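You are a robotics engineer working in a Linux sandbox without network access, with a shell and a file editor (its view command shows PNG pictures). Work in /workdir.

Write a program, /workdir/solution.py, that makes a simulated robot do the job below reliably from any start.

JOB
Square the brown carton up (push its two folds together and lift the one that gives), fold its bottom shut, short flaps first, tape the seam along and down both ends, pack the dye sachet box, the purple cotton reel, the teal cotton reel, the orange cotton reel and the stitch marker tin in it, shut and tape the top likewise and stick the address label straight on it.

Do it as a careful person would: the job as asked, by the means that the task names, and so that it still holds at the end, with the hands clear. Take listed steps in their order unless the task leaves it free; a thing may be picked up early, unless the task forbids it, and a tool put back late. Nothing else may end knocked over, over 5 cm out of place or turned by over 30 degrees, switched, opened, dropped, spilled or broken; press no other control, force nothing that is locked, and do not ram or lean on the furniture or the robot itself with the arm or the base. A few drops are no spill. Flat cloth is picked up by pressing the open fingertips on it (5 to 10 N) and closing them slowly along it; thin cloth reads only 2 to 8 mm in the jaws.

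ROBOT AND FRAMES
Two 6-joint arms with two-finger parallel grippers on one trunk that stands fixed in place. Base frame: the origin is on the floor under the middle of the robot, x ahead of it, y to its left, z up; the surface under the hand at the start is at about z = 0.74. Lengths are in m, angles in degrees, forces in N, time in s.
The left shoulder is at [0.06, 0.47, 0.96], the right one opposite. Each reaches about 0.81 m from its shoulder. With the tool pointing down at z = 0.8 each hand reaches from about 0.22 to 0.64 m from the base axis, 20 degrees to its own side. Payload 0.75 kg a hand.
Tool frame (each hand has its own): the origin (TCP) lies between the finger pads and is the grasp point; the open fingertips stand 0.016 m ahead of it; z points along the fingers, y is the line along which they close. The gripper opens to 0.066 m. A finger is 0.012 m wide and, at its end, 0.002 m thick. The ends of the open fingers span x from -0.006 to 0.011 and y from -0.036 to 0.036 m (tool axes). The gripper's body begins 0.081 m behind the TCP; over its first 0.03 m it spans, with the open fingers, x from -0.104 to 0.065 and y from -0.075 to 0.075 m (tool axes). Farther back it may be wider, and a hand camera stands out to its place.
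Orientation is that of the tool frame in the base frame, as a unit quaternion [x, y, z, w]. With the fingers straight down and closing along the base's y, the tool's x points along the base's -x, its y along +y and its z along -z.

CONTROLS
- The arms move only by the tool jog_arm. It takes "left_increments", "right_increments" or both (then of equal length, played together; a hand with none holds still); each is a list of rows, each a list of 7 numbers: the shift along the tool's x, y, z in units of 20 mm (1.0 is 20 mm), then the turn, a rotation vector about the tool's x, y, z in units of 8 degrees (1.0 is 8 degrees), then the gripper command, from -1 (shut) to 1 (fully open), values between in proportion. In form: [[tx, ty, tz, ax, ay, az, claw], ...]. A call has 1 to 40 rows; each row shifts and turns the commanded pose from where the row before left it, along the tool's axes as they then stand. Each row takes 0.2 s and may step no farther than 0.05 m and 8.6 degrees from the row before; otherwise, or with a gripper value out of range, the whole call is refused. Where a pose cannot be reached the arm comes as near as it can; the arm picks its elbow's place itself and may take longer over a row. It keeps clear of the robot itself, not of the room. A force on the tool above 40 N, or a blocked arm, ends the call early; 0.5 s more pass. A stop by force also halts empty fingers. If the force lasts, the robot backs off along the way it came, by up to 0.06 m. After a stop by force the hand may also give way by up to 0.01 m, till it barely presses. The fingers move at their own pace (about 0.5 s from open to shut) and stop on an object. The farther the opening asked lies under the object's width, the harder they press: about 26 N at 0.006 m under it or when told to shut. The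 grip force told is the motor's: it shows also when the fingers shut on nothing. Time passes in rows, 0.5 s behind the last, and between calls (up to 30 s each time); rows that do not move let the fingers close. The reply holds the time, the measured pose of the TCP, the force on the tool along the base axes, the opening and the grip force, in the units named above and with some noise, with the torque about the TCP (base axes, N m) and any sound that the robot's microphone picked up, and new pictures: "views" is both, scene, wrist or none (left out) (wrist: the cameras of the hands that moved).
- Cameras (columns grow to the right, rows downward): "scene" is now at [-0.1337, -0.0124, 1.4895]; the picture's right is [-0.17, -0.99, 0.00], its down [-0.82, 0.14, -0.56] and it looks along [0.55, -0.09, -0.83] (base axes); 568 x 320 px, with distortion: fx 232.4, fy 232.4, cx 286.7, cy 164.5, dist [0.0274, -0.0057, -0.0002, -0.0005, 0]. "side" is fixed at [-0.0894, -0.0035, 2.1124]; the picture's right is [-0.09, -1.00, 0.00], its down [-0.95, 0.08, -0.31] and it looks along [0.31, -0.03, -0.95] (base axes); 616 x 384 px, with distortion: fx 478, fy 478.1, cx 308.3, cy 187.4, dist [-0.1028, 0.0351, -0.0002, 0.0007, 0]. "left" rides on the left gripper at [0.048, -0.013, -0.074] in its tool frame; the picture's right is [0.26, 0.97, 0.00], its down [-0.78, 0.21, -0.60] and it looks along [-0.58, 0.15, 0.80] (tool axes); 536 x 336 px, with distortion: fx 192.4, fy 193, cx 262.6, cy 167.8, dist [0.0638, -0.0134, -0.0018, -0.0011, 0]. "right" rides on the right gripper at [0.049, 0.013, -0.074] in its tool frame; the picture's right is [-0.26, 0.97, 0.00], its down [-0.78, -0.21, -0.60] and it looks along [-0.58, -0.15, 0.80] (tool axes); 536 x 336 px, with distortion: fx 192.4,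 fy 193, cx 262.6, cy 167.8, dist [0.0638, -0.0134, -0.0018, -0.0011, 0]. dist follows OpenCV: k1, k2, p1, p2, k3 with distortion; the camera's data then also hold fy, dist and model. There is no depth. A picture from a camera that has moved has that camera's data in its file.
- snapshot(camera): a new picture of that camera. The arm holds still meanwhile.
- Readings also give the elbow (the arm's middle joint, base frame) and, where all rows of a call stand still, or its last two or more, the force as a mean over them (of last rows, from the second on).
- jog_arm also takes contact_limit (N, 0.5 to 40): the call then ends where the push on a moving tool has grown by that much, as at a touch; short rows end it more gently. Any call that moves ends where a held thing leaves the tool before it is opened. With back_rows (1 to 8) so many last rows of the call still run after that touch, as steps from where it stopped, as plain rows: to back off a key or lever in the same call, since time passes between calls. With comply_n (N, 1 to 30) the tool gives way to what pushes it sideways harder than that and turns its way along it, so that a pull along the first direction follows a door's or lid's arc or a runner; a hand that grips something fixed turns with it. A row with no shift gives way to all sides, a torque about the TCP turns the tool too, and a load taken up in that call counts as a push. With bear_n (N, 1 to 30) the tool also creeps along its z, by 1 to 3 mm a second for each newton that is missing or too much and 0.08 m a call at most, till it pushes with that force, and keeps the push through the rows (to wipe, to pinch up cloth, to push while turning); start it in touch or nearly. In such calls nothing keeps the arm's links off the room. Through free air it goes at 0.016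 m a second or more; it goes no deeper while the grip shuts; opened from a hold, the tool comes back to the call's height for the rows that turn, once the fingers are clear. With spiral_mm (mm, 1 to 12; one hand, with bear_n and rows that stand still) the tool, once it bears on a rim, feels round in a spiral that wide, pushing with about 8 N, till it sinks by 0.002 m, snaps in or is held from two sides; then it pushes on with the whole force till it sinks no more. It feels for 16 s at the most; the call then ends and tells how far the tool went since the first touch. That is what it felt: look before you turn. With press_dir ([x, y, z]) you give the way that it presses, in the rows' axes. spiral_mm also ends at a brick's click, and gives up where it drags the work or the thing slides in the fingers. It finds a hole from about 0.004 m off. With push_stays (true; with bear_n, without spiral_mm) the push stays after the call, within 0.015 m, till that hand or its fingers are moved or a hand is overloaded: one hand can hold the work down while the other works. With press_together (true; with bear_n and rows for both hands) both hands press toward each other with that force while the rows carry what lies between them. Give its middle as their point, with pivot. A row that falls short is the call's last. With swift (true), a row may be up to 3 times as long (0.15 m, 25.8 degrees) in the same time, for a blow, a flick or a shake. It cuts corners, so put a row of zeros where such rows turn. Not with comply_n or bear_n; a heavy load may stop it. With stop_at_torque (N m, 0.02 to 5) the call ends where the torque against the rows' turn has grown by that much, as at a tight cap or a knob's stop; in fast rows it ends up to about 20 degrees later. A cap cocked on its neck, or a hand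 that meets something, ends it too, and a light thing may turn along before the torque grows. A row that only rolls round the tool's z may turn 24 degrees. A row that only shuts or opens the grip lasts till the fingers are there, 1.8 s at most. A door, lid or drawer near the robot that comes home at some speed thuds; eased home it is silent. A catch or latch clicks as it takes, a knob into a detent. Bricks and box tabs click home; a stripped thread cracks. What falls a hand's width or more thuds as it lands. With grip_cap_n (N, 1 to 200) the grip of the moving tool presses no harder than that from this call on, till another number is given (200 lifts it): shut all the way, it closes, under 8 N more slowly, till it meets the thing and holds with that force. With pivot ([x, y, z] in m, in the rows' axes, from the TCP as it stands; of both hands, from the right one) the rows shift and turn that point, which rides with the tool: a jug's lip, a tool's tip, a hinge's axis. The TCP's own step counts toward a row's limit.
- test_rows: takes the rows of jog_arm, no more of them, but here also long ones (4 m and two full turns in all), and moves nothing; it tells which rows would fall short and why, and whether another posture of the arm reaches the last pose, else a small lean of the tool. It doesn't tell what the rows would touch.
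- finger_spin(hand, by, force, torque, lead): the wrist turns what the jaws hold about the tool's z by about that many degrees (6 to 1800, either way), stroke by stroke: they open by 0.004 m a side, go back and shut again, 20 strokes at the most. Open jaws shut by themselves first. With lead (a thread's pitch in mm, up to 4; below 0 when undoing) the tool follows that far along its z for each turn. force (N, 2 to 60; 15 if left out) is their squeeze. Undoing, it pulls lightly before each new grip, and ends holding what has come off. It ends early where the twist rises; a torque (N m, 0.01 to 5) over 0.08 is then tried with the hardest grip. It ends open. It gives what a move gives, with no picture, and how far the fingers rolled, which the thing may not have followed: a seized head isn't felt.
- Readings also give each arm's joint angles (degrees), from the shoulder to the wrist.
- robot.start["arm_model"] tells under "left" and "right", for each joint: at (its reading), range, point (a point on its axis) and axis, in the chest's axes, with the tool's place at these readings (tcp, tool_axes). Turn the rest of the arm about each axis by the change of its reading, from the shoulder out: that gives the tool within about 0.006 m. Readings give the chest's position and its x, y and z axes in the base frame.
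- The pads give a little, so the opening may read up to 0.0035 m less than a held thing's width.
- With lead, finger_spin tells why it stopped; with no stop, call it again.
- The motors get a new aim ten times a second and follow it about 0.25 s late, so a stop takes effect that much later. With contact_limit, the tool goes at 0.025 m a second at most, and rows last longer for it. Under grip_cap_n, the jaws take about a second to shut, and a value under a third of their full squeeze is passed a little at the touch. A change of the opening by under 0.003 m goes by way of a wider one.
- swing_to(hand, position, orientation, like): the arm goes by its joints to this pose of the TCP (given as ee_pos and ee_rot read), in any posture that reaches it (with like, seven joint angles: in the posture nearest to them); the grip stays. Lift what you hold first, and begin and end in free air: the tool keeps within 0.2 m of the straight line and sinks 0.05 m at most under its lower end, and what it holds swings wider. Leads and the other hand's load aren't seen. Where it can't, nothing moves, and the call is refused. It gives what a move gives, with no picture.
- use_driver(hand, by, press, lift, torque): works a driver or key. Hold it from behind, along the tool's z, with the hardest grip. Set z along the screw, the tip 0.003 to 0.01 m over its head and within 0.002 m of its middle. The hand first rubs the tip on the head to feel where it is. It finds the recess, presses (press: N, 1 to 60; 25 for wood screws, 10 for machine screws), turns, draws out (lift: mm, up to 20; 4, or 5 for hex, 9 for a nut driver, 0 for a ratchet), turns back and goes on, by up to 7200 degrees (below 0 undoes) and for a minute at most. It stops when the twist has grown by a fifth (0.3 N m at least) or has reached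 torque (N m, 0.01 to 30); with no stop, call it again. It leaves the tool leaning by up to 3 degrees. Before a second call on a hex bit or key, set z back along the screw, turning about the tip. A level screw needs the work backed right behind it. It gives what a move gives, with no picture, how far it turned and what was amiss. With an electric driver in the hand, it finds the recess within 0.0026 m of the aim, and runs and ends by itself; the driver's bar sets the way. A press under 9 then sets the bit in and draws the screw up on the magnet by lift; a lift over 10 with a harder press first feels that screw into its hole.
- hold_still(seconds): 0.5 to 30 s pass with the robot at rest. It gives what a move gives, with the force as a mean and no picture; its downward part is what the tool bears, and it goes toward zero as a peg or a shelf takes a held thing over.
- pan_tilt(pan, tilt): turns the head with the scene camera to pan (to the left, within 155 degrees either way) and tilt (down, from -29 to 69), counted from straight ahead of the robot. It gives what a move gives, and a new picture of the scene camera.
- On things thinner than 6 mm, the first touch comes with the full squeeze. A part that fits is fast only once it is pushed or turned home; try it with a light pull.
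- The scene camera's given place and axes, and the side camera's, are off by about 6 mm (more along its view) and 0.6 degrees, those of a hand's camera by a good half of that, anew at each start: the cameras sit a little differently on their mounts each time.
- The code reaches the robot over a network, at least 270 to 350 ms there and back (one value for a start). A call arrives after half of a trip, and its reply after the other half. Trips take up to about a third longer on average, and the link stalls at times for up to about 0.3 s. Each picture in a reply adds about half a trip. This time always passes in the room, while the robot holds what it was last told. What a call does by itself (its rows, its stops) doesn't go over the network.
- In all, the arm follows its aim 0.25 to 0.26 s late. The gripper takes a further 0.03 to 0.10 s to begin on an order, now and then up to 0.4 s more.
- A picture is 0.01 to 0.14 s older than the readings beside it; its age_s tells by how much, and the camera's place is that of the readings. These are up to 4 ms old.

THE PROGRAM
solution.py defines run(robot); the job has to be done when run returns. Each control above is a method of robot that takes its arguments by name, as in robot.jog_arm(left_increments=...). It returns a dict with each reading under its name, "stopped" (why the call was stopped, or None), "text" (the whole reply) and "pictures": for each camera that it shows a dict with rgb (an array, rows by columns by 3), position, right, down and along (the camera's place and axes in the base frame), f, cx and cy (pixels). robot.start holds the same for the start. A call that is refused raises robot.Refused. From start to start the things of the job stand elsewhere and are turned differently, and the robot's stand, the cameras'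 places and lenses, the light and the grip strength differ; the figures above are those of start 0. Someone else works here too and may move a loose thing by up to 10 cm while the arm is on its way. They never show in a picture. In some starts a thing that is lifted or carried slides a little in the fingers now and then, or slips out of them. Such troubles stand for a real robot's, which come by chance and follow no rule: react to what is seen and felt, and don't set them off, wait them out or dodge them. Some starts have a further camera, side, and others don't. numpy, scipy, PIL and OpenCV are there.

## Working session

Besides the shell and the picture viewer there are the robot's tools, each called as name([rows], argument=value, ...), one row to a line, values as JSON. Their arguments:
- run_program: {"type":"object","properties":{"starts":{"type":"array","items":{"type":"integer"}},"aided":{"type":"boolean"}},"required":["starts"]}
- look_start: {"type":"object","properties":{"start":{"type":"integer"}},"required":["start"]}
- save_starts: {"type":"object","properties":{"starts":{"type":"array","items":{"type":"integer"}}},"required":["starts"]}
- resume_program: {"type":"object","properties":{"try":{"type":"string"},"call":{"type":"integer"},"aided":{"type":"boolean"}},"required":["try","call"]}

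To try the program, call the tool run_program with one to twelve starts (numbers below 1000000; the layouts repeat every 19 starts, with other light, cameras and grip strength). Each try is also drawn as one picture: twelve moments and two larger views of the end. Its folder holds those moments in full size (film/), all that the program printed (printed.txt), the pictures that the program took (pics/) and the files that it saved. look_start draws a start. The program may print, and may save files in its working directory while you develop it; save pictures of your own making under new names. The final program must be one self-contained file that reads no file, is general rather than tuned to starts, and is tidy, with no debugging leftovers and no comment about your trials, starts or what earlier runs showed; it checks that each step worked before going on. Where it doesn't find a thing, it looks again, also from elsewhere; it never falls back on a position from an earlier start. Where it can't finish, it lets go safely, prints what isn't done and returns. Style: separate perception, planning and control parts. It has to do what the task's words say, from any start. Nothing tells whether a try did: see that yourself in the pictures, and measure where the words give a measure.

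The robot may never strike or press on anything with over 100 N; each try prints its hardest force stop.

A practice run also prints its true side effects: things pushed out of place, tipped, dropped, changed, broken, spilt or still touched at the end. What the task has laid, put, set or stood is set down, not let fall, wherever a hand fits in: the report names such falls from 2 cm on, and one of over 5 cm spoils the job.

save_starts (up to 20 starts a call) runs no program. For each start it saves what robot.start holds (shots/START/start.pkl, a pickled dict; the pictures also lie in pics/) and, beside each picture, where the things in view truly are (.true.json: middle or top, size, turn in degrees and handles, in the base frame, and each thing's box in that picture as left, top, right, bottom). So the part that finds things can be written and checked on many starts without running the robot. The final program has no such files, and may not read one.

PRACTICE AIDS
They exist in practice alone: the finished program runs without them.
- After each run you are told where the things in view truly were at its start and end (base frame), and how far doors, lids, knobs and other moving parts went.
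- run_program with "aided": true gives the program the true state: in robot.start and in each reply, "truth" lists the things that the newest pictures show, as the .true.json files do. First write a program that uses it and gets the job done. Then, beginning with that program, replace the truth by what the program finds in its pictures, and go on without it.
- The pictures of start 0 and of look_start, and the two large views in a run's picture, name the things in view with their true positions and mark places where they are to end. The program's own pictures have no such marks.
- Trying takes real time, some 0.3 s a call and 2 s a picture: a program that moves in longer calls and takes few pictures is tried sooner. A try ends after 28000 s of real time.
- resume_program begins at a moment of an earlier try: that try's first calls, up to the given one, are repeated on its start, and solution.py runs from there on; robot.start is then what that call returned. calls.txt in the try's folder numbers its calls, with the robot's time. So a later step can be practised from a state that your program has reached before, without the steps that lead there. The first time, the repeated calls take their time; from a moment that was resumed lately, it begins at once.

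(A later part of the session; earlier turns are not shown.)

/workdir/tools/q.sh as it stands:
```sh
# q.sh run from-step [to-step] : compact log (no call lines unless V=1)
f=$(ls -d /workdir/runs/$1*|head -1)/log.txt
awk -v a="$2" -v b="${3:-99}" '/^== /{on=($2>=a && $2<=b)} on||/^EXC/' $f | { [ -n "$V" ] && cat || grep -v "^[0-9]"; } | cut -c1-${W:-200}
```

```bash
cd /workdir; sed -n 420,810p dev/src/3_planning.py
```

```text
        return margin
    hand = hand_points(opening)
    passed = np.vstack([apply(step, hand) for step in (pose, pose @ shift(z=-0.03), hover(pose), shift(z=0.03) @ pose, shift(z=0.06) @ pose)])
    above_table = apply(pose, hand[hand[:, 2] < -0.04])[:, 2].min() - TABLE - 0.006
    return min(min(clearance(passed, obstacles), above_table) / 0.006, margin / 4)


def item_grasp(side, name, place, tilt, obstacles):
    """The pose that takes a thing with the most room for a hand and its joints, and its ease."""
    yaws = (0, 180) if name in TURNS else range(0, 360, 15)
    poses = [place @ turn(Z, yaw) @ item_grip(name, tilt) for yaw in yaws]
    return max(((pose, min(grasp_ease(side, pose, wide_enough(name), obstacles), 4)) for pose in poses),
               key=lambda entry: entry[1] - abs(joints_for(side, entry[0])[5]) / 400)


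def packing_way(carton, name):
    """The poses that take a thing from above the flaps down to its slot."""
    along, across, height, yaw, tilt = SLOTS[name]
    floor = carton.pose @ shift(z=-WALL / 2 - CARD / 2)
    return [floor @ placed(x, across, z, yaw) @ item_grip(name, tilt)
            for x, z in ((min(along, -0.02), WALL + FLAP + 0.012), (along, height + 0.06), (along, height))]


# ---- Taping --------------------------------------------------------------------------
# The right hand draws the gun from the carton's +x end to its -x end.

GUN_WEIGHT, GUN_CENTRE = 4.5, np.array([0.03, 0.0, 0.0])


def handle_grip(slant):
    """The TCP's pose in the gun's frame, the fingers slanted towards the roller."""
    return aimed((-0.055, GUN_HANDLE[1], -0.008), sin(slant) * X - cos(slant) * Z, X)


# Lifted, the gun sinks in the fingers until its handle lies against the hand.
HANGING_GRIP = handle_grip(49)


def gun_grasp(place, obstacles):
    """The TCP's pose on the lying gun that is nearest to the hanging grip."""
    for slant, askew in sorted(grid((44, 35, 25, 15, 5), (0, -5, 5, -10, 10, -14, 14)), key=lambda pair: 2 * abs(pair[1]) - pair[0]):
        grip = handle_grip(slant)
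        pose = place @ shift(z=GUN_SIZE[2] / 2) @ placed(*origin(grip), askew) @ shift(*-origin(grip)) @ grip
        if path_margin("right", between(shift(z=0.17) @ pose, pose, 8)) > 3 and clearance(arm_points("right", joints_for("right", pose), hand_points()), obstacles) > 0.012:
            return pose
    raise Unreachable("the right hand cannot grasp the tape gun")


def on_fingertips(pose):
    """The pose raised or lowered till the open fingertips touch the table."""
    return shift(z=TABLE - apply(pose, hand_points())[:, 2].min()) @ pose


def gun_view(place, grasp):
    """Where the hand's camera has the gun in view before it is taken."""
    return shift(*0.04 * place[:3, 0] + 0.15 * Z) @ grasp


def way_off(name, place, grasp):
    """The poses that take the open hand from a thing to where its camera has it in view."""
    if name == "tape gun":
        return [shift(z=0.07) @ grasp, gun_view(place, grasp)]
    return [grasp @ shift(z=-0.04), hover(grasp)]


def gun_load(grip):
    def drum(centre, radius, half, count):
        return np.array([centre + (radius * cos(angle), radius * sin(angle), side)
                         for angle in np.arange(count) * 360 / count for side in (-half, half)])

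    outline = np.vstack([grid((-0.15, -0.1), (-0.028, -0.006), (-0.016, 0.016)), drum(GUN_HUB, ROLL_RADIUS, 0.025, 12),
                         drum(GUN_ROLLER, ROLLER_RADIUS, 0.028, 6), [(0.09, -0.052, -0.029)]])
    return Load(GUN_WEIGHT, apply(inverse(grip), GUN_CENTRE), apply(inverse(grip), outline))


def roller_goal(rim, grip, along, height, lean, push=(0.0, 0.0), aside=0.0):
    """The roller's axle across the seam; the handle leans forward from upright; push is along and up."""
    gun = aimed((along, aside, height), -Y, sin(lean) * X - cos(lean) * Z) @ shift(*-GUN_ROLLER)
    return Goal(gun @ grip, np.array([push[0], 0, push[1]]), apply(inverse(grip), GUN_ROLLER)).within(rim)


def roller_goals(rim, grip, stages):
    return [roller_goal(rim, grip, *stage) for stage in stages]


TAPE_BESIDE = (0.12, 0.03, 0, (0, 0), -0.16)
TAPE_READY = [(0.145, -0.01, 0, (0, 0), -0.11), (0.145, -0.035, -2)]
TAPE_FAR_WALL = [(0.135, -0.045, -4), (0.128, -0.045, -4, (-9, 0)), (0.128, 0.0, -4, (-9, 0))]
TAPE_FAR_HALF = [(0.127, 0.012, -2, (-5, 0)), (0.122, 0.024, 0, (-1, 0)), (0.086, 0.024, 4), (0.084, 0.015, 6, (-1, -10)),
                 (0.05, 0.015, 12, (-1, -10)), (0.0, 0.015, 15, (-1, -10))]
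TAPE_NEAR_HALF = [(-0.115, 0.015, 20, (-1, -10)), (-0.14, 0.012, 26, (0, -3))]
TAPE_NEAR_WALL = [(-0.145, 0.005, 47), (-0.138, 0.0, 54), (-0.128, 0.0, 57, (9, -1)), (-0.128, -0.04, 57, (9, 0))]
TAPE_CUT = [(-0.126, -0.048, 38, (12, 0))]
TAPE_LEAVE = [(-0.135, -0.05, 40), (-0.15, -0.04, 40), (-0.15, 0.05, 35)]


def seam_hold(rim, along=-0.075):
    """Holds both long flaps down near the end where the tape finishes."""
    return [press_goal(rim, np.array([along, 0, height]), X, 45, force)
            for height, force in ((0.1, 0), (0.06, 0), (0.0, 16))]


def side_hold(rim):
    """Holds the carton beside the gun's way."""
    return [press_goal(rim, np.array([-0.01, aside, height]), -Y, 50, force)
            for aside, height, force in ((0.09, 0.05, 0), (0.06, 0.015, 0), (0.06, 0.0, 20))]


# ---- The label -----------------------------------------------------------------------
# Its frame has x from the end that stands out of the feeder to the other end.

LABEL_ON_RIM = shift(y=0.03)
PINCHED = 0.014 - LABEL_LENGTH / 2
LABEL_DROOP = 15


def label_goals(frame, askew, stages):
    """The left hand's fingers above one another; a stage gives their tips' place along and above the label, their pitch and the opening."""
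    return [Goal(shift(along, 0, height) @ turn(Z, askew) @ fingertips((0, 0, 0), cos(pitch) * X - sin(pitch) * Z, -Y), opening=opening).within(frame)
            for along, height, pitch, opening in stages]


LABEL_APPROACH = [(PINCHED - 0.04, 0.06, 19, 0.02), (PINCHED - 0.03, 0, 19, 0.02)]
LABEL_PINCH = [(PINCHED, 0, 19, 0.02)] + [(PINCHED, 0, 19, 0.0)] * 4
LABEL_PEEL = [(PINCHED - 0.005, 0.02, 19, 0.0), (PINCHED - 0.01, 0.05, 19, 0.0), (PINCHED - 0.03, 0.11, 15, 0.0)]
LABEL_ARRIVE = [(-0.034, 0.1, 15, 0.0), (-0.034, 0.06, 15, 0.0)]
LABEL_LAY = [(-0.034, 0.044, 15, 0.0), (-0.039, 0.03, 17, 0.0), (-0.0425, 0.016, 21, 0.0), (PINCHED, 0.007, 26, 0.0)]
LABEL_LEAVE = [(PINCHED, 0.01, 26, 0.008)] * 3 + [(-0.072, 0.012, 31, 0.008), (-0.085, 0.03, 34, 0.008), (-0.09, 0.07, 30, 0.008)]
LABEL_LOAD = Load(0.0, np.zeros(3), grid((-0.038, 0.038), (0, 0.03), (0.06, 0.11)))


def held_label(frame, askew, stage):
    """Where the label hangs while the hand is at a stage."""
    along, height, pitch, _ = stage
    return frame @ shift(along, 0, height) @ turn(apply(turn(Z, askew), Y), pitch + LABEL_DROOP) @ shift(-PINCHED)


def smoothing_goals(side, frame, stages):
    """A hand's fingertips side by side on the label; a stage gives their place towards the hand's end, their height and their force."""
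    end, lean = -OUTWARD[side], {"left": 45, "right": 36}[side]
    return [replace(press_goal(frame, np.array([end * along, 0, height]), -end * X, lean, force), opening=0.045)
            for along, height, force in stages]


SMOOTH_READY = [(0.11, 0.07, 0)]
SMOOTH_DOWN = [(0.018, 0.06, 0), (0.018, 0.012, 0)]
SMOOTH_TOUCH, SMOOTH_HOLD = [(0.018, 0, 0)], [(0.018, 0, 18)]
SMOOTH_RUB = [(0.018, 0, 6), (0.059, 0, 6), (0.059, 0.012, 0), (0.018, 0.012, 0)]


# ---- Choosing the places of the work -------------------------------------------------

@dataclass(frozen=True)
class Sweep:
    """What some work needs round its place: the hands' poses, and points that hands, gun and carton pass through."""
    paths: list
    points: np.ndarray

    @classmethod
    def of(cls, cartons, *works, held=()):
        """Each work is a path of goals for one hand or both; held lists the points of what the right one holds in the last."""
        paths, points = [], [place_points(carton.panels(), *edge_points(carton.panels(), 0.02)[:2]) for carton in cartons]
        for work in works:
            for side, goals in work.items():
                paths.append((side, [goal.pose for goal in goals]))
                for row in straight_rows({side: goals[0]}, {side: goals}, (0.03, 12))[side]:
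                    points.append(apply(row.pose, hand_points(row.opening or 0.0)))
                    if work is works[-1] and len(held):
                        points.append(apply(row.pose, held))
        points = np.vstack(points)
        return cls(paths, points[np.unique(np.round(points / 0.012), axis=0, return_index=True)[1]])

    def margin(self, place):
        return min(path_margin(side, [place @ pose for pose in poses]) for side, poses in self.paths)

    def room(self, place, obstacles):
        return clearance(apply(place, self.points), obstacles)


@cache
def squaring_sweep():
    bed = np.eye(4)
    tube = lying_carton(bed, 87)
    return Sweep.of([lying_carton(bed, skew) for skew in (FLAT_SKEW, 45, 87)],
                    fold_goals(bed, sum(unfolding(FLAT_SKEW), []) + FOLD_LEAVE),
                    wall_goals(standing_up(tube, tube)[0]))


def on_table(upper, lower):
    """The standing carton, in the frame of its place."""
    carton = replace(standing_carton(np.eye(4), lower), upper=upper)
    return replace(carton, pose=shift(z=-TABLE) @ carton.pose)


@cache
def packing_sweep():
    tube, upright, spread = on_table((0,) * 4, (0,) * 4), on_table((0,) * 4, SHUT), on_table((-80, 0, -80, 0), SHUT)
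    slots = [{"left": [Goal(pose) for pose in packing_way(upright, name)]} for name in ITEMS]
    return Sweep.of([tube, upright, spread], wall_goals(standing_up(tube, tube)[-1]), wall_goals(turning_upright(upright, upright)[-1]),
                    spreading_goals(upright.rim, sum(long_flap_spread(), [])), *slots,
                    *(short_flap_goals(sum(short_flap_fold(carton.rim), [])) for carton in (tube, upright)))


@cache
def taping_sweep(bottom_up):
    carton = on_table(SHUT, (0,) * 4 if bottom_up else SHUT)
    rim = carton.rim
    works = [short_flap_goals(short_flap_carry(rim, rim)[1]), long_flap_goals(rim, sum(long_flap_fold(0 if bottom_up else SPREAD), [])),
             {"left": seam_hold(rim)}, {"left": side_hold(rim)}]
    if bottom_up:
        works.append(wall_goals(turning_upright(carton, carton)[0]))
    stages = [TAPE_BESIDE] + TAPE_READY + TAPE_FAR_WALL + TAPE_FAR_HALF + TAPE_NEAR_HALF + TAPE_NEAR_WALL + TAPE_CUT + TAPE_LEAVE
    return Sweep.of([carton], *works, {"right": roller_goals(rim, HANGING_GRIP, stages)}, held=gun_load(HANGING_GRIP).points)


@cache
def peeling_sweep(askew):
    return Sweep.of([], {"left": label_goals(shift(z=LABEL_HEIGHT - TABLE), askew, LABEL_APPROACH + LABEL_PINCH + LABEL_PEEL)})


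@cache
def labelling_sweep(askew):
    carton = on_table(SHUT, SHUT)
    label = carton.rim @ LABEL_ON_RIM
    return Sweep.of([carton], {"left": label_goals(label, askew, LABEL_ARRIVE + LABEL_LAY + LABEL_LEAVE)},
                    {"left": smoothing_goals("left", label, SMOOTH_DOWN + SMOOTH_RUB)},
                    {"right": smoothing_goals("right", label, SMOOTH_READY + SMOOTH_DOWN + SMOOTH_RUB)})


def flat_outline(bed):
    return apply(bed, grid(np.linspace(0.001 - HALF_LENGTH, 2 * HALF_WIDTH + HALF_LENGTH, 20), np.linspace(-1, 1, 14) * (WALL / 2 + FLAP), (CARD,)))


def footprint(place):
    return apply(place, grid(np.linspace(-1, 1, 12) * HALF_LENGTH, np.linspace(-1, 1, 9) * HALF_WIDTH, (0.02,)))


def overhang(place, table):
    return max(0.0, table.corners()[:, 0].min() - footprint(place)[:, 0].min())


def best_place(sweep, candidates, fixed, cost):
    """The place at the least cost among those that leave the joints and the sweep the most room."""
    def merit(place):
        ease = min(sweep.margin(place) / 6, 1)
        return -np.inf if ease < 0 else min(ease, sweep.room(place, fixed) / 0.018) - cost(place)
    best = max(candidates, key=merit)
    if sweep.margin(best) < 0:
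        raise Unreachable("there is no place on the table where both arms can work")
    return best


def places_on(xs, ys, yaws):
    return [placed(x, y, TABLE, yaw) for x, y, yaw in grid(xs, ys, yaws)]


@dataclass(frozen=True)
class Stations:
    """Where the carton is squared, where it is stood and packed, and where its bottom and its top are taped."""
    bed: np.ndarray
    pack: np.ndarray
    bottom: np.ndarray
    top: np.ndarray

    def busy(self, bed=None):
        """The points near the table that the work passes through; bed is where the carton lies, if it still does."""
        points = [apply(self.pack, packing_sweep().points), apply(self.bottom, taping_sweep(True).points)]
        points += [footprint(place) for place in between(self.pack, self.bottom, 6)]
        if bed is not None:
            points += [apply(self.bed, squaring_sweep().points), flat_outline(blend(bed, self.bed, 0.5)), flat_outline(self.bed)]
        points = np.vstack(points)
        return points[points[:, 2] < TABLE + REEL[2] + 0.015]


def choose_bed(bed, places):
    """Where the flat carton is best squared: where it lies, if that will do."""
    fixed = bulks(places, *ITEMS) + [BASE_PLATE]
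    beds = [bed] + places_on(np.arange(0.315, 0.45, 0.01), np.arange(-0.19, 0.06, 0.02), (-90,))
    return best_place(squaring_sweep(), beds, fixed, lambda place: 0.45 * (place is not bed) + 0.5 * apart(place, bed)[0])


def choose_stations(bed, places, table):
    fixed = bulks(places, *ITEMS) + [BASE_PLATE]
    pack = best_place(packing_sweep(), places_on(np.arange(0.28, 0.345, 0.01), np.arange(-0.03, 0.025, 0.01), (-97, -90, -84)), fixed,
                      lambda place: 4 * overhang(place, table) + 2 * origin(place)[1])
    candidates = places_on(np.arange(0.31, 0.365, 0.005), np.arange(-0.115, -0.05, 0.01), (-42, -39, -36, -33))
    bottom, top = (best_place(taping_sweep(bottom_up), candidates, fixed, lambda place: overhang(place, table) + origin(place)[1])
                   for bottom_up in (True, False))
    return Stations(choose_bed(bed, places), pack, bottom, top)


def choose_labelling(place, places, table):
    """How far askew the fingers take the label, and where the carton stands meanwhile: at its present place, if that will do."""
    fixed, feeder = bulks(places) + [BASE_PLATE], places["address label"]

    def merit(option):
        askew, spot = option
        peeling, labelling = peeling_sweep(askew), labelling_sweep(askew)
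        ease = min(peeling.margin(feeder) / 6, peeling.room(feeder, [block(spot, (2 * HALF_LENGTH, 2 * HALF_WIDTH, WALL + 2 * CARD))]) / 0.02, 1)
        if ease > 0:
            ease = min(ease, labelling.margin(spot) / 6, labelling.room(spot, fixed) / 0.012)
        return ease - abs(askew) / 80 - 0.3 * (spot is not place) - 0.5 * apart(spot, place)[0] - 4 * overhang(spot, table)

    spots = [place] + places_on(np.arange(0.3, 0.39, 0.02), np.arange(-0.27, -0.06, 0.02), (heading(place),))
    return max(itertools.product(range(10, -41, -10), spots), key=merit)


# ---- Moving things out of the way ----------------------------------------------------

TILTS = (0, -12, 12, -24, 24, -35, 35, -45, -6, 6, -18, 18, -30, 30, -40, 21, -21)
AMPLE = 2


@dataclass(frozen=True)
class Transfer:
    """A thing to be moved to a spot, by which hand at what tilt, and how easily it is taken."""
    name: str
    spot: np.ndarray
    side: str
    tilt: float
    ease: float


@dataclass(frozen=True)
class Clearing:
    """Plans where the things wait: out of the busy points, and where they can be taken for packing."""
    busy: np.ndarray
    table: Box
    carton: Box
    open_carton: Box

    def fine(self, name, places, ease=1.3):
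        """Whether a thing can stay where it is."""
        packed = list(ITEMS)[:list(ITEMS).index(name) + 1]
        around = bulks(places, *packed) + [BASE_PLATE, self.open_carton]
        return (clearance(self.busy, bulk(name, places[name])) > 0.008
                and item_grasp("left", name, places[name], SLOTS[name][4], around)[1] >= ease)

    def spots(self, name, places, for_good):
        """Free places for a thing, those with room all round first; for good, they are clear of the work."""
        near, left = self.table.corners()[:, 0].min(), self.table.corners()[:, 1].max()
        others, spots = bulks(places, name) + [self.carton], []
        best = np.array([0.35, 0.2 if for_good else 0.0, TABLE])
        for spot in places_on(np.arange(near + 0.015, 0.6, 0.015), np.arange(left - 0.03, best[1] - 0.2, -0.015), (0, 45, 90, 135) if name in TURNS else (0,)):
            outline = apply(spot, grid((-1, 0, 1), (-1, 0, 1), (0.1, 0.5)) * ITEMS[name] * (0.5, 0.5, 1))
            gaps = np.array([clearance(self.busy, bulk(name, spot)) - 0.018 if for_good else 1, clearance(outline, others) - 0.008,
                             left - outline[:, 1].max(), outline[:, 0].min() - near + 0.015])
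            if gaps.min() > 0:
                spots.append((np.minimum(gaps, 0.022).sum() - 0.03 * length(origin(spot) - best), spot))
        return [spot for _, spot in sorted(spots, key=lambda entry: -entry[0])][:80]

    def transfer(self, side, name, places):
        """The left hand puts a thing where it is fine; the right one puts it where the left one can take it with ease."""
        around = bulks(places, name) + [BASE_PLATE, self.carton]
        eases = {}
        for tilt in TILTS:
            eases[tilt] = min(item_grasp(side, name, places[name], tilt, around)[1], AMPLE)
            if list(eases.values()).count(AMPLE) == 3:
                break
        tilts = [tilt for tilt in sorted(eases, key=lambda tilt: -eases[tilt]) if eases[tilt] > 0][:3]
        good = [other for other in ITEMS if other in places and other != name and self.fine(other, places)]

        def serves(spot):
            after = {**places, name: spot}
            if side == "right":
                return item_grasp("left", name, spot, 0, around)[1] >= AMPLE
            return all(self.fine(other, after) for other in [name] + good if length(origin(after[other]) - origin(spot)) < 0.16)

        for spot in filter(serves, self.spots(name, places, side == "left") if tilts else []):
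            for tilt in tilts:
                if item_grasp(side, name, spot, tilt, around)[1] >= 1.2:
                    return Transfer(name, spot, side, tilt, eases[tilt])
        return None

    def next_transfer(self, places):
        """The thing to move next; None if none need or can be moved."""
        misplaced = [name for name in ITEMS if name in places and not self.fine(name, places, 0.8)]
        options = {}
        for name in misplaced:
            options["left", name] = self.transfer("left", name, places)
            if options["left", name] and options["left", name].ease >= AMPLE:
                return options["left", name]
        if max((option.ease for option in options.values() if option), default=0) < 1.3:
            for name in misplaced:
                around = bulks(places, name) + [BASE_PLATE, self.carton]
                if all(item_grasp("left", name, places[name], tilt, around)[1] < 1.3 for tilt in TILTS):
                    options["right", name] = self.transfer("right", name, places)
        return max(filter(None, options.values()), key=lambda option: option.ease, default=None)
```

```bash
cd /workdir; cat dev/src/4_control.py; for s in 4 9 11 5 8 12 14 16; do echo == $s; grep -h "slack\|Trying\|Stopped" runs/083_start$s/printed.txt runs/083_start$s/log.txt 2>/dev/null | head -20; done
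```

```text
# ======================================================================================
# Control
# ======================================================================================

# The joints are soft: degrees by which they give way under the arm's own weight, under
# friction, and for each newton metre that the tool exerts.
SAG = np.array([0.0, 1.68, 1.8, 5.9, 1.14, 0.0])
FRICTION = np.array([0.16, 0.21, 0.17, 0.17, 0.14, 0.12])
LOAD_FRICTION = np.array([0.0, 0.97, 0.71, 0.0, 1.3, 0.0])
SOFTNESS = np.array([0.74, 0.2, 0.2, 0.7, 0.3, 4.0])

ROW_SHIFT, ROW_TURN, CALL_ROWS = 0.02, 8.0, 40
LONGEST_ROW = (0.048, 8.3)


def lever(axes, points, place, force):
    """The torque about each joint of a force at a place."""
    return np.sum(np.cross(place - points, force) * axes, axis=1)


class Hand:
    """One arm: where it is meant to be, and the command that brings its soft joints there.

    The offsets of its joints hold everywhere. The trim, found by its readings, and the bias,
    found by touch, hold for the work at hand.
    """

    def __init__(self, side):
        self.side = side
        self.offsets = np.zeros(6)
        self.goal = None
        self.joints = None
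        self.commanded = None
        self.sense = np.zeros(6)
        self.trim = np.zeros(6)
        self.bias = np.zeros(3)
        self.load = None

    def yield_of(self, joints, goal):
        """Degrees by which each joint stays behind its command, and its band of friction."""
        pose, axes, points = chain(self.side, joints)
        weight = (1.155 * lever(axes, points, points[2], -Z) * (np.arange(6) < 2)
                  + 0.064 * lever(axes, points, points[3], -Z)
                  + lever(axes, points, points[3] + 0.1 * pose[:3, 2], -Z))
        torque = lever(axes, points, apply(pose, goal.contact), goal.push)
        if self.load is not None:
            torque += lever(axes, points, apply(pose, self.load.centre), self.load.weight * Z)
        return SOFTNESS * torque - SAG * weight, FRICTION + LOAD_FRICTION * np.abs(weight)

    def command(self, goal):
        """Makes a goal the present one and returns the pose to command for it."""
        joints = joints_for(self.side, goal.pose)
        self.sense = np.clip(self.sense + 5 * (joints - self.joints), -1, 1)
        self.goal, self.joints = goal, joints
        behind, friction = self.yield_of(joints, goal)
        return shift(*self.bias) @ tool_pose(self.side, joints - self.offsets + behind + self.sense * friction + self.trim)


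class Arms:
    """Moves both arms along paths of goals, given in true base coordinates."""

    def __init__(self, robot):
        self.robot = robot
        self.reading = robot.start
        self.hands = {side: Hand(side) for side in SIDES}
        self.sounds = []
        for side, hand in self.hands.items():
            hand.goal = Goal(self.pose(side), opening=FULL_OPENING)
            self._adopt_reading(side)

    # ---- Readings

    def read_pose(self, side):
        pose = shift(*self.reading[f"{side}_ee_pos"])
        pose[:3, :3] = Rotation.from_quat(self.reading[f"{side}_ee_rot"]).as_matrix()
        return pose

    def pose(self, side):
        """Where the TCP truly is."""
        hand = self.hands[side]
        return shift(*-hand.bias) @ tool_pose(side, joints_for(side, self.read_pose(side)) + hand.offsets)

    def goal(self, side):
        return self.hands[side].goal

    def opening(self, side):
        return self.reading[f"{side}_opening"]

    def slack(self):
        """How much nearer to the middle between them the hands are than their goals."""
        return (apart(*(self.goal(side).pose for side in SIDES))[0] - apart(*map(self.pose, SIDES))[0]) / 2

    def snapshot(self, camera):
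        """A new picture, and the joint readings of the arm that carries its camera."""
        reply = self.robot.snapshot(camera=camera)
        joints = joints_for(camera, self.read_pose(camera)) if camera in SIDES else None
        return reply["pictures"][camera], joints

    # ---- Moves

    def turn_head(self, pan, tilt):
        self._call(self.robot.pan_tilt, pan=pan, tilt=tilt)

    def wait(self, seconds):
        self._call(self.robot.hold_still, seconds=seconds)

    def swing(self, side, pose):
        """Lets the robot find its own way through free air to a pose."""
        hand = self.hands[side]
        hand.joints, hand.sense, hand.trim = joints_for(side, pose), np.zeros(6), np.zeros(6)
        target = hand.command(Goal(pose, opening=hand.goal.opening))
        self._call(self.robot.swing_to, hand=side, position=origin(target).tolist(),
                   orientation=Rotation.from_matrix(target[:3, :3]).as_quat().tolist(),
                   like=np.insert(hand.joints, 2, 0.0).tolist())
        hand.commanded = target

    def move(self, pace=BRISK, **paths):
        """Moves one hand or both in straight lines through the given goals or poses."""
        self._play(straight_rows({side: self.goal(side) for side in paths}, {side: goals_of(side, path) for side, path in paths.items()}, pace))

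    def travel(self, obstacles, **poses):
        """Moves one hand or both by their joints, round the obstacles and a hand that stays."""
        for side, hand in self.hands.items():
            if side in poses:
                hand.trim, hand.bias = np.zeros(6), np.zeros(3)
            else:
                obstacles = obstacles + hand_bulk(hand.goal.pose) + (hand.load.bulk(hand.goal.pose) if hand.load else [])
        self._play({side: joint_rows(side, self.goal(side), within_reach(side, pose), obstacles, self.hands[side].load)
                    for side, pose in poses.items()})

    def grip(self, rows=4, **openings):
        self._play({side: [replace(self.goal(side), opening=opening)] * rows for side, opening in openings.items()})

    def settle(self, *sides):
        """Trims the commands of hands in free air until they read as being at their goals."""
        for _ in range(3):
            off = [side for side in sides if apart(self.pose(side), self.goal(side).pose)[0] > 0.0025]
            if not off:
                return
            for side in off:
                hand = self.hands[side]
                error = np.clip(hand.joints - joints_for(side, self.pose(side)), -1.5, 1.5)
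                hand.trim += error
                hand.sense = np.where(np.abs(error) > 0.12, np.sign(error), hand.sense)
            self._play({side: [self.goal(side)] * 2 for side in off})

    def touch(self, **goals):
        """Lowers the hands till they stop following, and takes their goals to be at that height."""
        for side in goals:
            self.hands[side].bias = 0.004 * Z
        self.move(GENTLE, **goals)
        free = list(goals)
        for _ in range(8):
            heights = {side: origin(self.read_pose(side))[2] for side in free}
            for side in free:
                self.hands[side].bias -= 0.0025 * Z
            self._play({side: [self.goal(side)] for side in free})
            free = [side for side in free if heights[side] - origin(self.read_pose(side))[2] > 0.001]
            if not free:
                break
        else:
            raise Failure("the fingers did not meet what they were to touch")
        for side in goals:
            self.hands[side].bias += (origin(self.pose(side)) - origin(self.goal(side).pose))[2] * Z
        say("      touch", *(f"{side[0]} {1000 * self.hands[side].bias[2]:.1f}" for side in goals))  #DEV

    def _adopt_reading(self, side):
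        """Takes the pose that a hand reads as its goal and command."""
        hand = self.hands[side]
        hand.bias = np.zeros(3)
        hand.goal = Goal(self.pose(side), opening=hand.goal.opening)
        hand.joints, hand.commanded = joints_for(side, hand.goal.pose), self.read_pose(side)
        hand.sense, hand.trim = np.zeros(6), np.zeros(6)

    def _call(self, control, **arguments):
        try:
            self.reading = control(**arguments)
        except self.robot.Refused as refusal:
            raise Unreachable(f"the robot refused a move ({refusal})") from refusal
        for line in self.reading["text"].splitlines():
            if line.startswith("heard:"):
                self.sounds += [sound.strip() for sound in line[len("heard:"):].split(",")]

    def _play(self, rows):
        """Plays one goal per row for each hand, split further where the robot's limits ask for it."""
        for side, goals in rows.items():
            check_path(side, [goal.pose for goal in goals], self.hands[side].joints)
        increments = {side: [] for side in rows}
        for index in range(max(map(len, rows.values()))):
            goals = {side: path[min(index, len(path) - 1)] for side, path in rows.items()}
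            spans = {side: (self.hands[side].commanded, self.hands[side].command(goal)) for side, goal in goals.items()}
            parts = int(max(np.max(np.divide(apart(*span), LONGEST_ROW)) for span in spans.values())) + 1
            for side, (start, end) in spans.items():
                stops = [blend(start, end, part / parts) for part in range(parts + 1)]
                for step in (inverse(a) @ b for a, b in itertools.pairwise(stops)):
                    claw = np.clip(2 * goals[side].opening / FULL_OPENING - 1, -1, 1)
                    increments[side].append([*origin(step) / ROW_SHIFT, *twist(step) / ROW_TURN, claw])
                self.hands[side].commanded = end
        for first in range(0, len(increments[next(iter(rows))]), CALL_ROWS):
            self._call(self.robot.jog_arm, **{f"{side}_increments": np.array(table[first:first + CALL_ROWS]).tolist()
                                              for side, table in increments.items()})
            if self.reading["stopped"] or "out of reach" in self.reading["text"]:
                self._recover()

    def _recover(self):
        """After a move that ended early, makes both hands stay where they are."""
        reason = self.reading["stopped"] or "a pose was out of reach"
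        for side in SIDES:
            self._adopt_reading(side)
        for side in SIDES:
            try:
                self.swing(side, self.goal(side).pose)
            except Unreachable:
                self._adopt_reading(side)
        raise Failure(reason.split(";")[0])
== 4
Trying again: the carton has slipped from the fingers.
Trying again: the right arm cannot reach [ 0.31 -0.27  0.82].
Trying again: the right arm cannot reach [ 0.31 -0.27  0.82].
      slack 3.9 12.3
PRINT Trying again: the carton has slipped from the fingers.
PRINT Trying again: the right arm cannot reach [ 0.31 -0.27  0.82].
PRINT Trying again: the right arm cannot reach [ 0.31 -0.27  0.82].
== 9
Trying again: the carton has slipped from the fingers.
Trying again: a pose was out of reach.
Trying again: a pose was out of reach.
      slack 6.0 10.9
PRINT Trying again: the carton has slipped from the fingers.
PRINT Trying again: a pose was out of reach.
PRINT Trying again: a pose was out of reach.
== 11
Trying again: the carton has slipped from the fingers.
Trying again: the carton has slipped from the fingers.
Trying again: the carton has slipped from the fingers.
      slack 6.0 12.2
PRINT Trying again: the carton has slipped from the fingers.
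      slack 6.0 12.0
PRINT Trying again: the carton has slipped from the fingers.
      slack 6.0 11.6
PRINT Trying again: the carton has slipped from the fingers.
      slack 1.1 -1.9
      slack 1.6 -2.8
== 5
Trying again: the purple cotton reel is not where it was.
      slack 1.0 -1.6
      slack 0.5 -1.0
PRINT Trying again: the purple cotton reel is not where it was.
== 8
      slack 1.3 -1.2
      slack 1.2 -1.3
== 12
Trying again: the stitch marker tin is not where it was.
Trying again: the tape does not run along the seam and down both ends.
Trying again: the tape does not run along the seam and down both ends.
      slack 0.0 -2.1
      slack 1.3 -3.9
PRINT Trying again: the stitch marker tin is not where it was.
PRINT Trying again: the tape does not run along the seam and down both ends.
PRINT Trying again: the tape does not run along the seam and down both ends.
== 14
Trying again: the orange cotton reel is not where it was.
Trying again: the stitch marker tin is not where it was.
      slack 0.0 -1.4
      slack 1.2 -2.9
PRINT Trying again: the orange cotton reel is not where it was.
PRINT Trying again: the stitch marker tin is not where it was.
== 16
Trying again: stopped in row 20 (right hand): the held thing left the tool.
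Trying again: the tape gun is not where it was.
Trying again: the tape gun is not where it was.
Trying again: the tape gun is not where it was.
      slack 0.9 -2.3
PRINT Trying again: stopped in row 20 (right hand): the held thing left the tool.
      slack 1.9 -3.6
PRINT Trying again: the tape gun is not where it was.
PRINT Trying again: the tape gun is not where it was.
PRINT Trying again: the tape gun is not where it was.
```

```bash
cd /workdir; tools/q.sh 083_start11 1 2 | grep -v "lane\|confirm in\|TEXT heard\|>> roller\|before in\|None 0" | head -70; cat tools/flip.py; ls runs/083_start11 runs/083_start11/film
```

```text
== 1 square the carton (call 43)
   pick purple cotton reel 0 4 left
    purple cotton reel ([0.275, 0.014], 0) 0.95
    purple cotton reel ([0.275, 0.014], 0) 0.89
    purple cotton reel ([0.451, 0.223], 0) 0.95
   pick orange cotton reel 0 3.7 left
    orange cotton reel ([0.373, 0.082], 0) 0.87
    orange cotton reel ([0.372, 0.081], 0) 0.84
    orange cotton reel ([0.476, 0.327], 0) 0.86
   pick stitch marker tin 0 4 left
    stitch marker tin ([0.375, 0.16], 0) 0.93
    stitch marker tin ([0.375, 0.161], 0) 0.87
    stitch marker tin ([0.373, 0.192], 0) 0.89
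   carton [ 0.3741 -0.2527  0.7458] -83.7 2.1 [0. 0. 0. 0.]
      touch r 2.4
   carton [ 0.3388 -0.2435  0.7458] -91.6 2.1 [0. 0. 0. 0.]
      touch l 0.1 r 1.7
   carton [ 0.3361 -0.1786  0.817 ] -92.0 80.5 [0. 0. 0. 0.]
== 2 stand it on its top (call 132)
      slack 6.0 12.2
PRINT Trying again: the carton has slipped from the fingers.
   @ stand_up:2247 turn_over:2239
   carton [ 0.3253 -0.1482  0.8138] -90.4 70.8 [0. 0. 0. 0.]
      slack 6.0 12.0
PRINT Trying again: the carton has slipped from the fingers.
   @ stand_up:2247 turn_over:2239
   carton [ 0.3158 -0.1148  0.8139] -88.7 70.9 [0. 0. 0. 0.]
      slack 6.0 11.6
PRINT Trying again: the carton has slipped from the fingers.
   @ stand_up:2247 turn_over:2239
   carton [ 0.3079 -0.0824  0.8143] -88.3 71.9 [0. 0. 0. 0.]
      slack 1.1 -1.9
   carton [0.2999 0.0013 0.8665] -89.5 88.6 [2. 0. 0. 1.]
exec(open('/workdir/tools/lib.py').read())
for name in sys.argv[1:]:
    R=Run(name); print(R.name)
    for n,e in R.log.items():
        if e['name']=='jog_arm' and e['where'][0].startswith('turn_over') and n>R.marks[6]['n']:
            H={h:hand_at(R,n,h) for h in SIDES}
            tips={h:apply(H[h],np.array([[0,-0.034,FINGERTIP],[0,0.034,FINGERTIP]])) for h in SIDES}
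            ax=unit(tips['right'].mean(0)-tips['left'].mean(0))
            if (tips['left'][1]-tips['left'][0])@(tips['right'][1]-tips['right'][0])<0: tips['right']=tips['right'][::-1]
            lead={h:np.degrees(np.arcsin(unit(tips[h][1]-tips[h][0])@ax)) for h in SIDES}
            F=[np.array(e['r'][h+'_wrist_force'])@ax for h in SIDES]
            print(' ',n,'gap %.1f'%(1000*length(tips['right'].mean(0)-tips['left'].mean(0))),'l %.1f r %.1f trapezoid %.1f'%(lead['left'],lead['right'],lead['left']-lead['right']),'F %.1f %.1f'%(-F[0],F[1]),'tilt %.0f'%np.degrees(np.arccos(abs(H['left'][:3,2]@ax))), 'q5',[round(joints_for(h,H[h])[4]) for h in SIDES])
runs/083_start11:
calls.txt
film
film.png
log.pkl
log.txt
pics
printed.txt
solution.py

runs/083_start11/film:
00_0s.png
01_73s.png
02_172s.png
03_288s.png
04_449s.png
05_554s.png
06_663s.png
07_853s.png
08_968s.png
09_1070s.png
10_1157s.png
11_1228s.png
```

```bash
cd /workdir; cat dev/src/1_geometry.py | sed -n 1,375p
```

```text
"""Erect a flat carton, tape its bottom, pack it, tape its top and label it.

Lengths are in metres, angles in degrees and forces in newtons. A pose is a 4 x 4 matrix,
in the base frame unless its name says otherwise. The file has five parts: geometry,
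perception, planning, control, and the steps of the job.
"""
import itertools
from contextlib import suppress
from dataclasses import dataclass, field, replace
from functools import cache, cached_property, partial

import cv2
import numpy as np
from scipy.optimize import least_squares
from scipy.spatial.transform import Rotation


class Failure(Exception):
    """Something did not work out; the message says what."""


class Unreachable(Failure):
    """An arm cannot take a pose."""


# ======================================================================================
# Geometry
# ======================================================================================

X, Y, Z = np.eye(3)


def sin(degrees):
    return np.sin(np.radians(degrees))


def cos(degrees):
    return np.cos(np.radians(degrees))


def wrap(degrees, period=360):
    return (degrees + period / 2) % period - period / 2


def length(vector):
    return np.linalg.norm(vector, axis=-1)


def unit(vector):
    return np.asarray(vector, float) / length(vector)


def shift(x=0.0, y=0.0, z=0.0):
    pose = np.eye(4)
    pose[:3, 3] = x, y, z
    return pose


def spin(vector):
    """The turn by a rotation vector."""
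    pose = np.eye(4)
    pose[:3, :3] = cv2.Rodrigues(np.radians(np.asarray(vector, float)))[0]
    return pose


def turn(axis, degrees):
    return spin(unit(axis) * degrees)


def twist(pose):
    """The rotation vector of a pose."""
    return np.degrees(Rotation.from_matrix(pose[:3, :3]).as_rotvec())


def inverse(pose):
    result = np.eye(4)
    result[:3, :3] = pose[:3, :3].T
    result[:3, 3] = -pose[:3, :3].T @ pose[:3, 3]
    return result


def apply(pose, points):
    return np.asarray(points, float) @ pose[:3, :3].T + pose[:3, 3]


def origin(pose):
    return pose[:3, 3]


def heading(pose):
    """The direction of a pose's x axis, seen from above."""
    return np.degrees(np.arctan2(pose[1, 0], pose[0, 0]))


def placed(x, y, z, yaw=0.0):
    return shift(x, y, z) @ turn(Z, yaw)


def aimed(point, z_axis, x_towards):
    """The pose at a point with the given z axis, its x axis as near to x_towards as may be."""
    z_axis = unit(z_axis)
    x_axis = unit(x_towards - z_axis * (z_axis @ x_towards))
    pose = shift(*point)
    pose[:3, :3] = np.column_stack([x_axis, np.cross(z_axis, x_axis), z_axis])
    return pose


def blend(first, second, share):
    pose = first @ spin(share * twist(inverse(first) @ second))
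    pose[:3, 3] = origin(first) + share * (origin(second) - origin(first))
    return pose


def apart(first, second):
    """Distance and angle between two poses."""
    return length(origin(second) - origin(first)), length(twist(inverse(first) @ second))


def grid(*axes):
    return np.array(list(itertools.product(*axes)), float)


# ---- The robot -----------------------------------------------------------------------

SIDES = ("left", "right")
OUTWARD = {"left": 1.0, "right": -1.0}
SHOULDER = {side: np.array([0.06, 0.47 * OUTWARD[side], 0.96]) for side in SIDES}
UPPER_ARM, FOREARM, WRIST_TO_TCP = np.hypot(0.3, 0.06), 0.3, 0.2
LONGEST_SPAN = 0.596
ELBOW_KINK = np.degrees(np.arctan2(0.06, 0.3))
JOINT_RANGE = np.array([[-170, -100, 28, -170, 8, -171], [170, 66, 174, 170, 122, 171]], float)
FLANGE_TO_TOOL = aimed((WRIST_TO_TCP, 0, 0), X, -Z)
FULL_OPENING = 0.066
FINGERTIP = 0.016
FINGER_WIDTH = 0.012
CAMERA_PLACE = {side: np.array([0.0485, -0.013 * OUTWARD[side], -0.074]) for side in SIDES}
CAMERA_AXIS = {side: unit([-0.58, 0.15 * OUTWARD[side], 0.8]) for side in SIDES}


def chain(side, joints):
    """The TCP's pose, the six joint axes and a point on each of them."""
    sense = -OUTWARD[side]
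    base = shift(*SHOULDER[side]) @ spin(Z * sense * joints[0])
    elbow = origin(base @ spin(Y * (joints[1] + ELBOW_KINK)) @ shift(z=UPPER_ARM))
    forearm = base @ spin(Y * (joints[1] + joints[2] - 90))
    forearm[:3, 3] = wrist = elbow + FOREARM * forearm[:3, 0]
    rolled = forearm @ spin(X * sense * joints[3])
    bent = rolled @ spin(Y * joints[4])
    axes = [sense * Z, base[:3, 1], base[:3, 1], sense * forearm[:3, 0], rolled[:3, 1], sense * bent[:3, 0]]
    points = [SHOULDER[side], SHOULDER[side], elbow, wrist, wrist, wrist]
    return bent @ spin(X * sense * joints[5]) @ FLANGE_TO_TOOL, np.array(axes), np.array(points)


def tool_pose(side, joints):
    return chain(side, joints)[0]


def joints_for(side, pose):
    """The joint angles for a TCP pose, elbow up and wrist bent down, regardless of their range."""
    sense = -OUTWARD[side]
    wrist = origin(pose) - WRIST_TO_TCP * pose[:3, 2] - SHOULDER[side]
    span = min(length(wrist), UPPER_ARM + FOREARM - 1e-6)
    at_shoulder = np.arccos(np.clip((UPPER_ARM**2 + span**2 - FOREARM**2) / (2 * UPPER_ARM * span), -1, 1))
    at_elbow = np.arccos((UPPER_ARM**2 + FOREARM**2 - span**2) / (2 * UPPER_ARM * FOREARM))
    bearing = np.degrees(np.arctan2(wrist[1], wrist[0]))
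    lift = np.degrees(np.arctan2(length(wrist[:2]), wrist[2]) - at_shoulder) - ELBOW_KINK
    elbow = 180 - np.degrees(at_elbow) + ELBOW_KINK
    rest = (spin(Z * bearing) @ spin(Y * (lift + elbow - 90))).T[:3, :3] @ pose[:3, :3] @ FLANGE_TO_TOOL[:3, :3].T
    roll, bend, last = np.degrees([np.arctan2(rest[1, 0], -rest[2, 0]), np.arccos(np.clip(rest[0, 0], -1, 1)),
                                   np.arctan2(rest[0, 1], rest[0, 2])])
    return np.array([sense * bearing, lift, elbow, sense * roll, bend, sense * last])


def within_reach(side, pose):
    """A pose, drawn a little towards the shoulder if it would stretch the arm out."""
    wrist = origin(pose) - WRIST_TO_TCP * pose[:3, 2] - SHOULDER[side]
    return shift(*-np.clip(length(wrist) - LONGEST_SPAN, 0, 0.015) * unit(wrist)) @ pose


def joint_margin(joints):
    """Degrees left to the nearest end of a joint's range; negative beyond it."""
    return min(np.min(joints - JOINT_RANGE[0]), np.min(JOINT_RANGE[1] - joints))


@cache
def hand_points(opening=FULL_OPENING):
    """Points on the outside of a gripper, in its tool frame."""
    fingers = [grid((0.0025 - wide, 0.0025 + wide), (-opening / 2 - thick, opening / 2 + thick), (z,))
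               for z, wide, thick in ((FINGERTIP, 0.006, 0.003), (0.0, 0.01, 0.008), (-0.017, 0.016, 0.016),
                                      (-0.033, 0.022, 0.024), (-0.05, 0.028, 0.029), (-0.062, 0.025, 0.029))]
    body = [grid((-0.018, 0.022), (-0.075, -0.04, 0.04, 0.075), (-0.076, -0.1)), grid((-0.03, 0.03), (-0.035, 0.035), (-0.081, -0.14, -0.2))]
    cameras = [grid((-0.104, -0.065), (-0.022, 0.022), (-0.091, -0.135)), grid((0.055, 0.065), (-0.02, 0.02), (-0.072, -0.09))]
    return np.vstack(fingers + body + cameras)


def arm_points(side, joints, held):
    """Points on the outside of the forearm, and the given points of the tool frame."""
    pose, _, points = chain(side, joints)
    forearm = points[3] + np.linspace(0, 1, 5)[:, None] * (points[2] - points[3])
    return np.vstack([apply(pose, held), *(forearm + 0.035 * way for way in (X, -X, Y, -Y, -Z))])


def fingertips(point, pointing, x_towards):
    """The TCP pose that has the middle between the fingertips at a point."""
    return aimed(point, pointing, x_towards) @ shift(z=-FINGERTIP)


# ---- The things of the job -----------------------------------------------------------

TABLE = 0.74

CARD = 0.003
HALF_LENGTH, HALF_WIDTH = 0.113, 0.078
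WALL, FLAP = 0.101, 0.076
FLAT_SKEW, FLAT_HEIGHT = 2.0, 0.0112

REEL, TIN = (0.049, 0.049, 0.042), (0.049, 0.049, 0.026)
ITEMS = {"dye sachet box": (0.075, 0.04, 0.03), "purple cotton reel": REEL, "teal cotton reel": REEL,
         "orange cotton reel": REEL, "stitch marker tin": TIN}

LABEL_HEIGHT, LABEL_LENGTH, LABEL_WIDTH = 0.815, 0.114, 0.076

# The tape gun's frame: x along the handle towards the roller, z along the roll's axle.
GUN_SIZE = (0.31, 0.125, 0.058)
GUN_HUB, GUN_HANDLE, GUN_ROLLER = np.array([[0.04, 0.007, 0], [-0.093, -0.017, 0], [0.139, -0.048, 0]])
ROLL_RADIUS, ROLLER_RADIUS = 0.055, 0.015


def outside(beyond):
    """The distance from a shape, given how far a point lies beyond each pair of its sides."""
    return length(np.maximum(beyond, 0)) + np.minimum(beyond.max(axis=-1), 0)


@dataclass(frozen=True)
class Box:
    """A block, by the pose of its middle and its half sizes."""
    pose: np.ndarray
    half: np.ndarray

    def corners(self):
        return apply(self.pose, grid((-1, 1), (-1, 1), (-1, 1)) * self.half)

    def distance(self, points):
        """How far points are from the block; negative inside it."""
        return outside(np.abs(apply(inverse(self.pose), points)) - self.half)

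    def hit(self, eye, points):
        """Which of the rays from eye through the points meet the block."""
        local = inverse(self.pose)
        start = apply(local, eye)
        rays = apply(local, points) - start + 1e-12
        near, far = (-self.half - start) / rays, (self.half - start) / rays
        return np.minimum(near, far).max(axis=-1) < np.maximum(near, far).min(axis=-1)


class Drum(Box):
    """The upright cylinder that fills a block."""

    def corners(self):
        return apply(self.pose, [(cos(angle), sin(angle), end) for angle in range(0, 360, 30) for end in (-1, 1)] * self.half)

    def distance(self, points):
        local = apply(inverse(self.pose), points)
        return outside(np.stack([length(local[..., :2]), np.abs(local[..., 2])], axis=-1) - self.half[1:])


def block(pose, size):
    """A block of the given size that stands on a pose."""
    return Box(pose @ shift(z=size[2] / 2), np.array(size) / 2)


BASE_PLATE = block(shift(0, 0, 0.755), (0.354, 1.4, 0.078))


def hand_bulk(pose):
    return [Box(pose @ shift(z=-0.09), np.array([0.03, 0.075, 0.106])), Box(pose @ shift(-0.02, 0, -0.11), np.array([0.085, 0.025, 0.036]))]


def bulk(name, place):
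    """The room that a thing takes at its place on the table."""
    if name == "leaflet":
        return [block(place @ turn(Y, 20) @ shift(0.1), (0.2, 0.42, 0.285))]
    if name == "label feeder":
        return [block(place @ shift(0.026), (0.118, 0.12, LABEL_HEIGHT - TABLE))]
    if name == "address label":
        return bulk("label feeder", place) + [block(place @ shift(z=LABEL_HEIGHT - TABLE - 0.01), (LABEL_LENGTH, LABEL_WIDTH, 0.01))]
    box = block(place, ITEMS.get(name, GUN_SIZE))
    return [Drum(box.pose, box.half) if box.half[0] == box.half[1] else box]


def bulks(places, *without):
    return [box for name, place in places.items() if name not in without for box in bulk(name, place)]


def gun_blocks(gun):
    """The tape gun's roll and handle, which have warm colours."""
    roll = [Box(gun @ shift(*GUN_HUB) @ turn(Z, angle), np.array([ROLL_RADIUS, 0.0147, 0.024])) for angle in range(0, 180, 30)]
    return roll + [Box(gun @ shift(*GUN_HANDLE), np.array([0.062, 0.0115, 0.016]))]


@dataclass(frozen=True)
class Carton:
    """The carton as a tube of four walls with a flap at both ends of each.

    Its frame has x along the long walls and z through the tube. Skew is the angle between
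    a long and a short wall. The flaps of the upper (+z) and lower end are listed for the
    walls at -y, +x, +y, -x, by how far they are folded in.
    """
    pose: np.ndarray
    skew: float = 90.0
    upper: tuple = (0.0, 0.0, 0.0, 0.0)
    lower: tuple = (0.0, 0.0, 0.0, 0.0)

    @property
    def rim(self):
        """The frame in the middle of the upper end, level with the outside of its shut flaps."""
        return self.pose @ shift(z=WALL / 2 + CARD / 2)

    @property
    def lying(self):
        return abs(self.pose[2, 2]) < 0.5

    def with_flaps(self, long=None, short=None):
        """The carton with both long or both short flaps of its upper end at another angle."""
        angles = zip(self.upper, (long, short) * 2)
        return replace(self, upper=tuple(old if new is None else new for old, new in angles))

    def folds(self):
        """The four folds between the walls, at mid-height and on the inside, in the carton's frame."""
        long, short = (HALF_LENGTH - CARD) * X, (HALF_WIDTH - CARD) * (cos(self.skew) * X + sin(self.skew) * Y)
        return np.array([-long - short, long - short, long + short, -long + short])

    def panels(self):
        folds, boxes = self.folds(), []
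        for index, (start, end) in enumerate(zip(folds, np.roll(folds, -1, axis=0))):
            span = length(end - start)
            wall = self.pose @ aimed((start + end) / 2, Z, end - start) @ shift(y=-CARD / 2)
            boxes.append(Box(wall, np.array([span, CARD, WALL]) / 2))
            hinge = WALL / 2 - CARD * (index % 2)
            for way, angle in ((1, self.upper[index]), (-1, self.lower[index])):
                flap = wall @ shift(z=way * hinge) @ turn(X, -way * angle) @ shift(z=way * FLAP / 2)
                boxes.append(Box(flap, np.array([span - 2 * CARD, CARD, FLAP]) / 2))
        return boxes

    def corners(self):
        return np.vstack([panel.corners() for panel in self.panels()])

    def bulk(self):
        corners = apply(inverse(self.pose), self.corners())
        low, high = corners.min(axis=0), corners.max(axis=0)
        return Box(self.pose @ shift(*(low + high) / 2), (high - low) / 2)

    def resting(self):
        """Raised or lowered so that it touches the table."""
        return replace(self, pose=shift(z=TABLE - self.corners()[:, 2].min()) @ self.pose)

    def place(self):
        """For the standing tube, the level frame on the table under its middle."""
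        return placed(*origin(self.pose)[:2], TABLE, heading(self.pose))

    def bed(self):
        """For the lying tube, the level frame on the table under the middle of its lowest wall."""
        return placed(*apply(self.pose, self.folds()[:2].mean(axis=0))[:2], TABLE, heading(self.pose))


SHUT = (90.0,) * 4


def lying_carton(bed, skew=FLAT_SKEW):
    across = HALF_WIDTH - CARD
    return Carton(bed @ shift(across * cos(skew), 0, CARD + across * sin(skew)) @ turn(X, 90), skew)


def standing_carton(place, lower=(0.0,) * 4):
    return Carton(place, lower=lower).resting()
```

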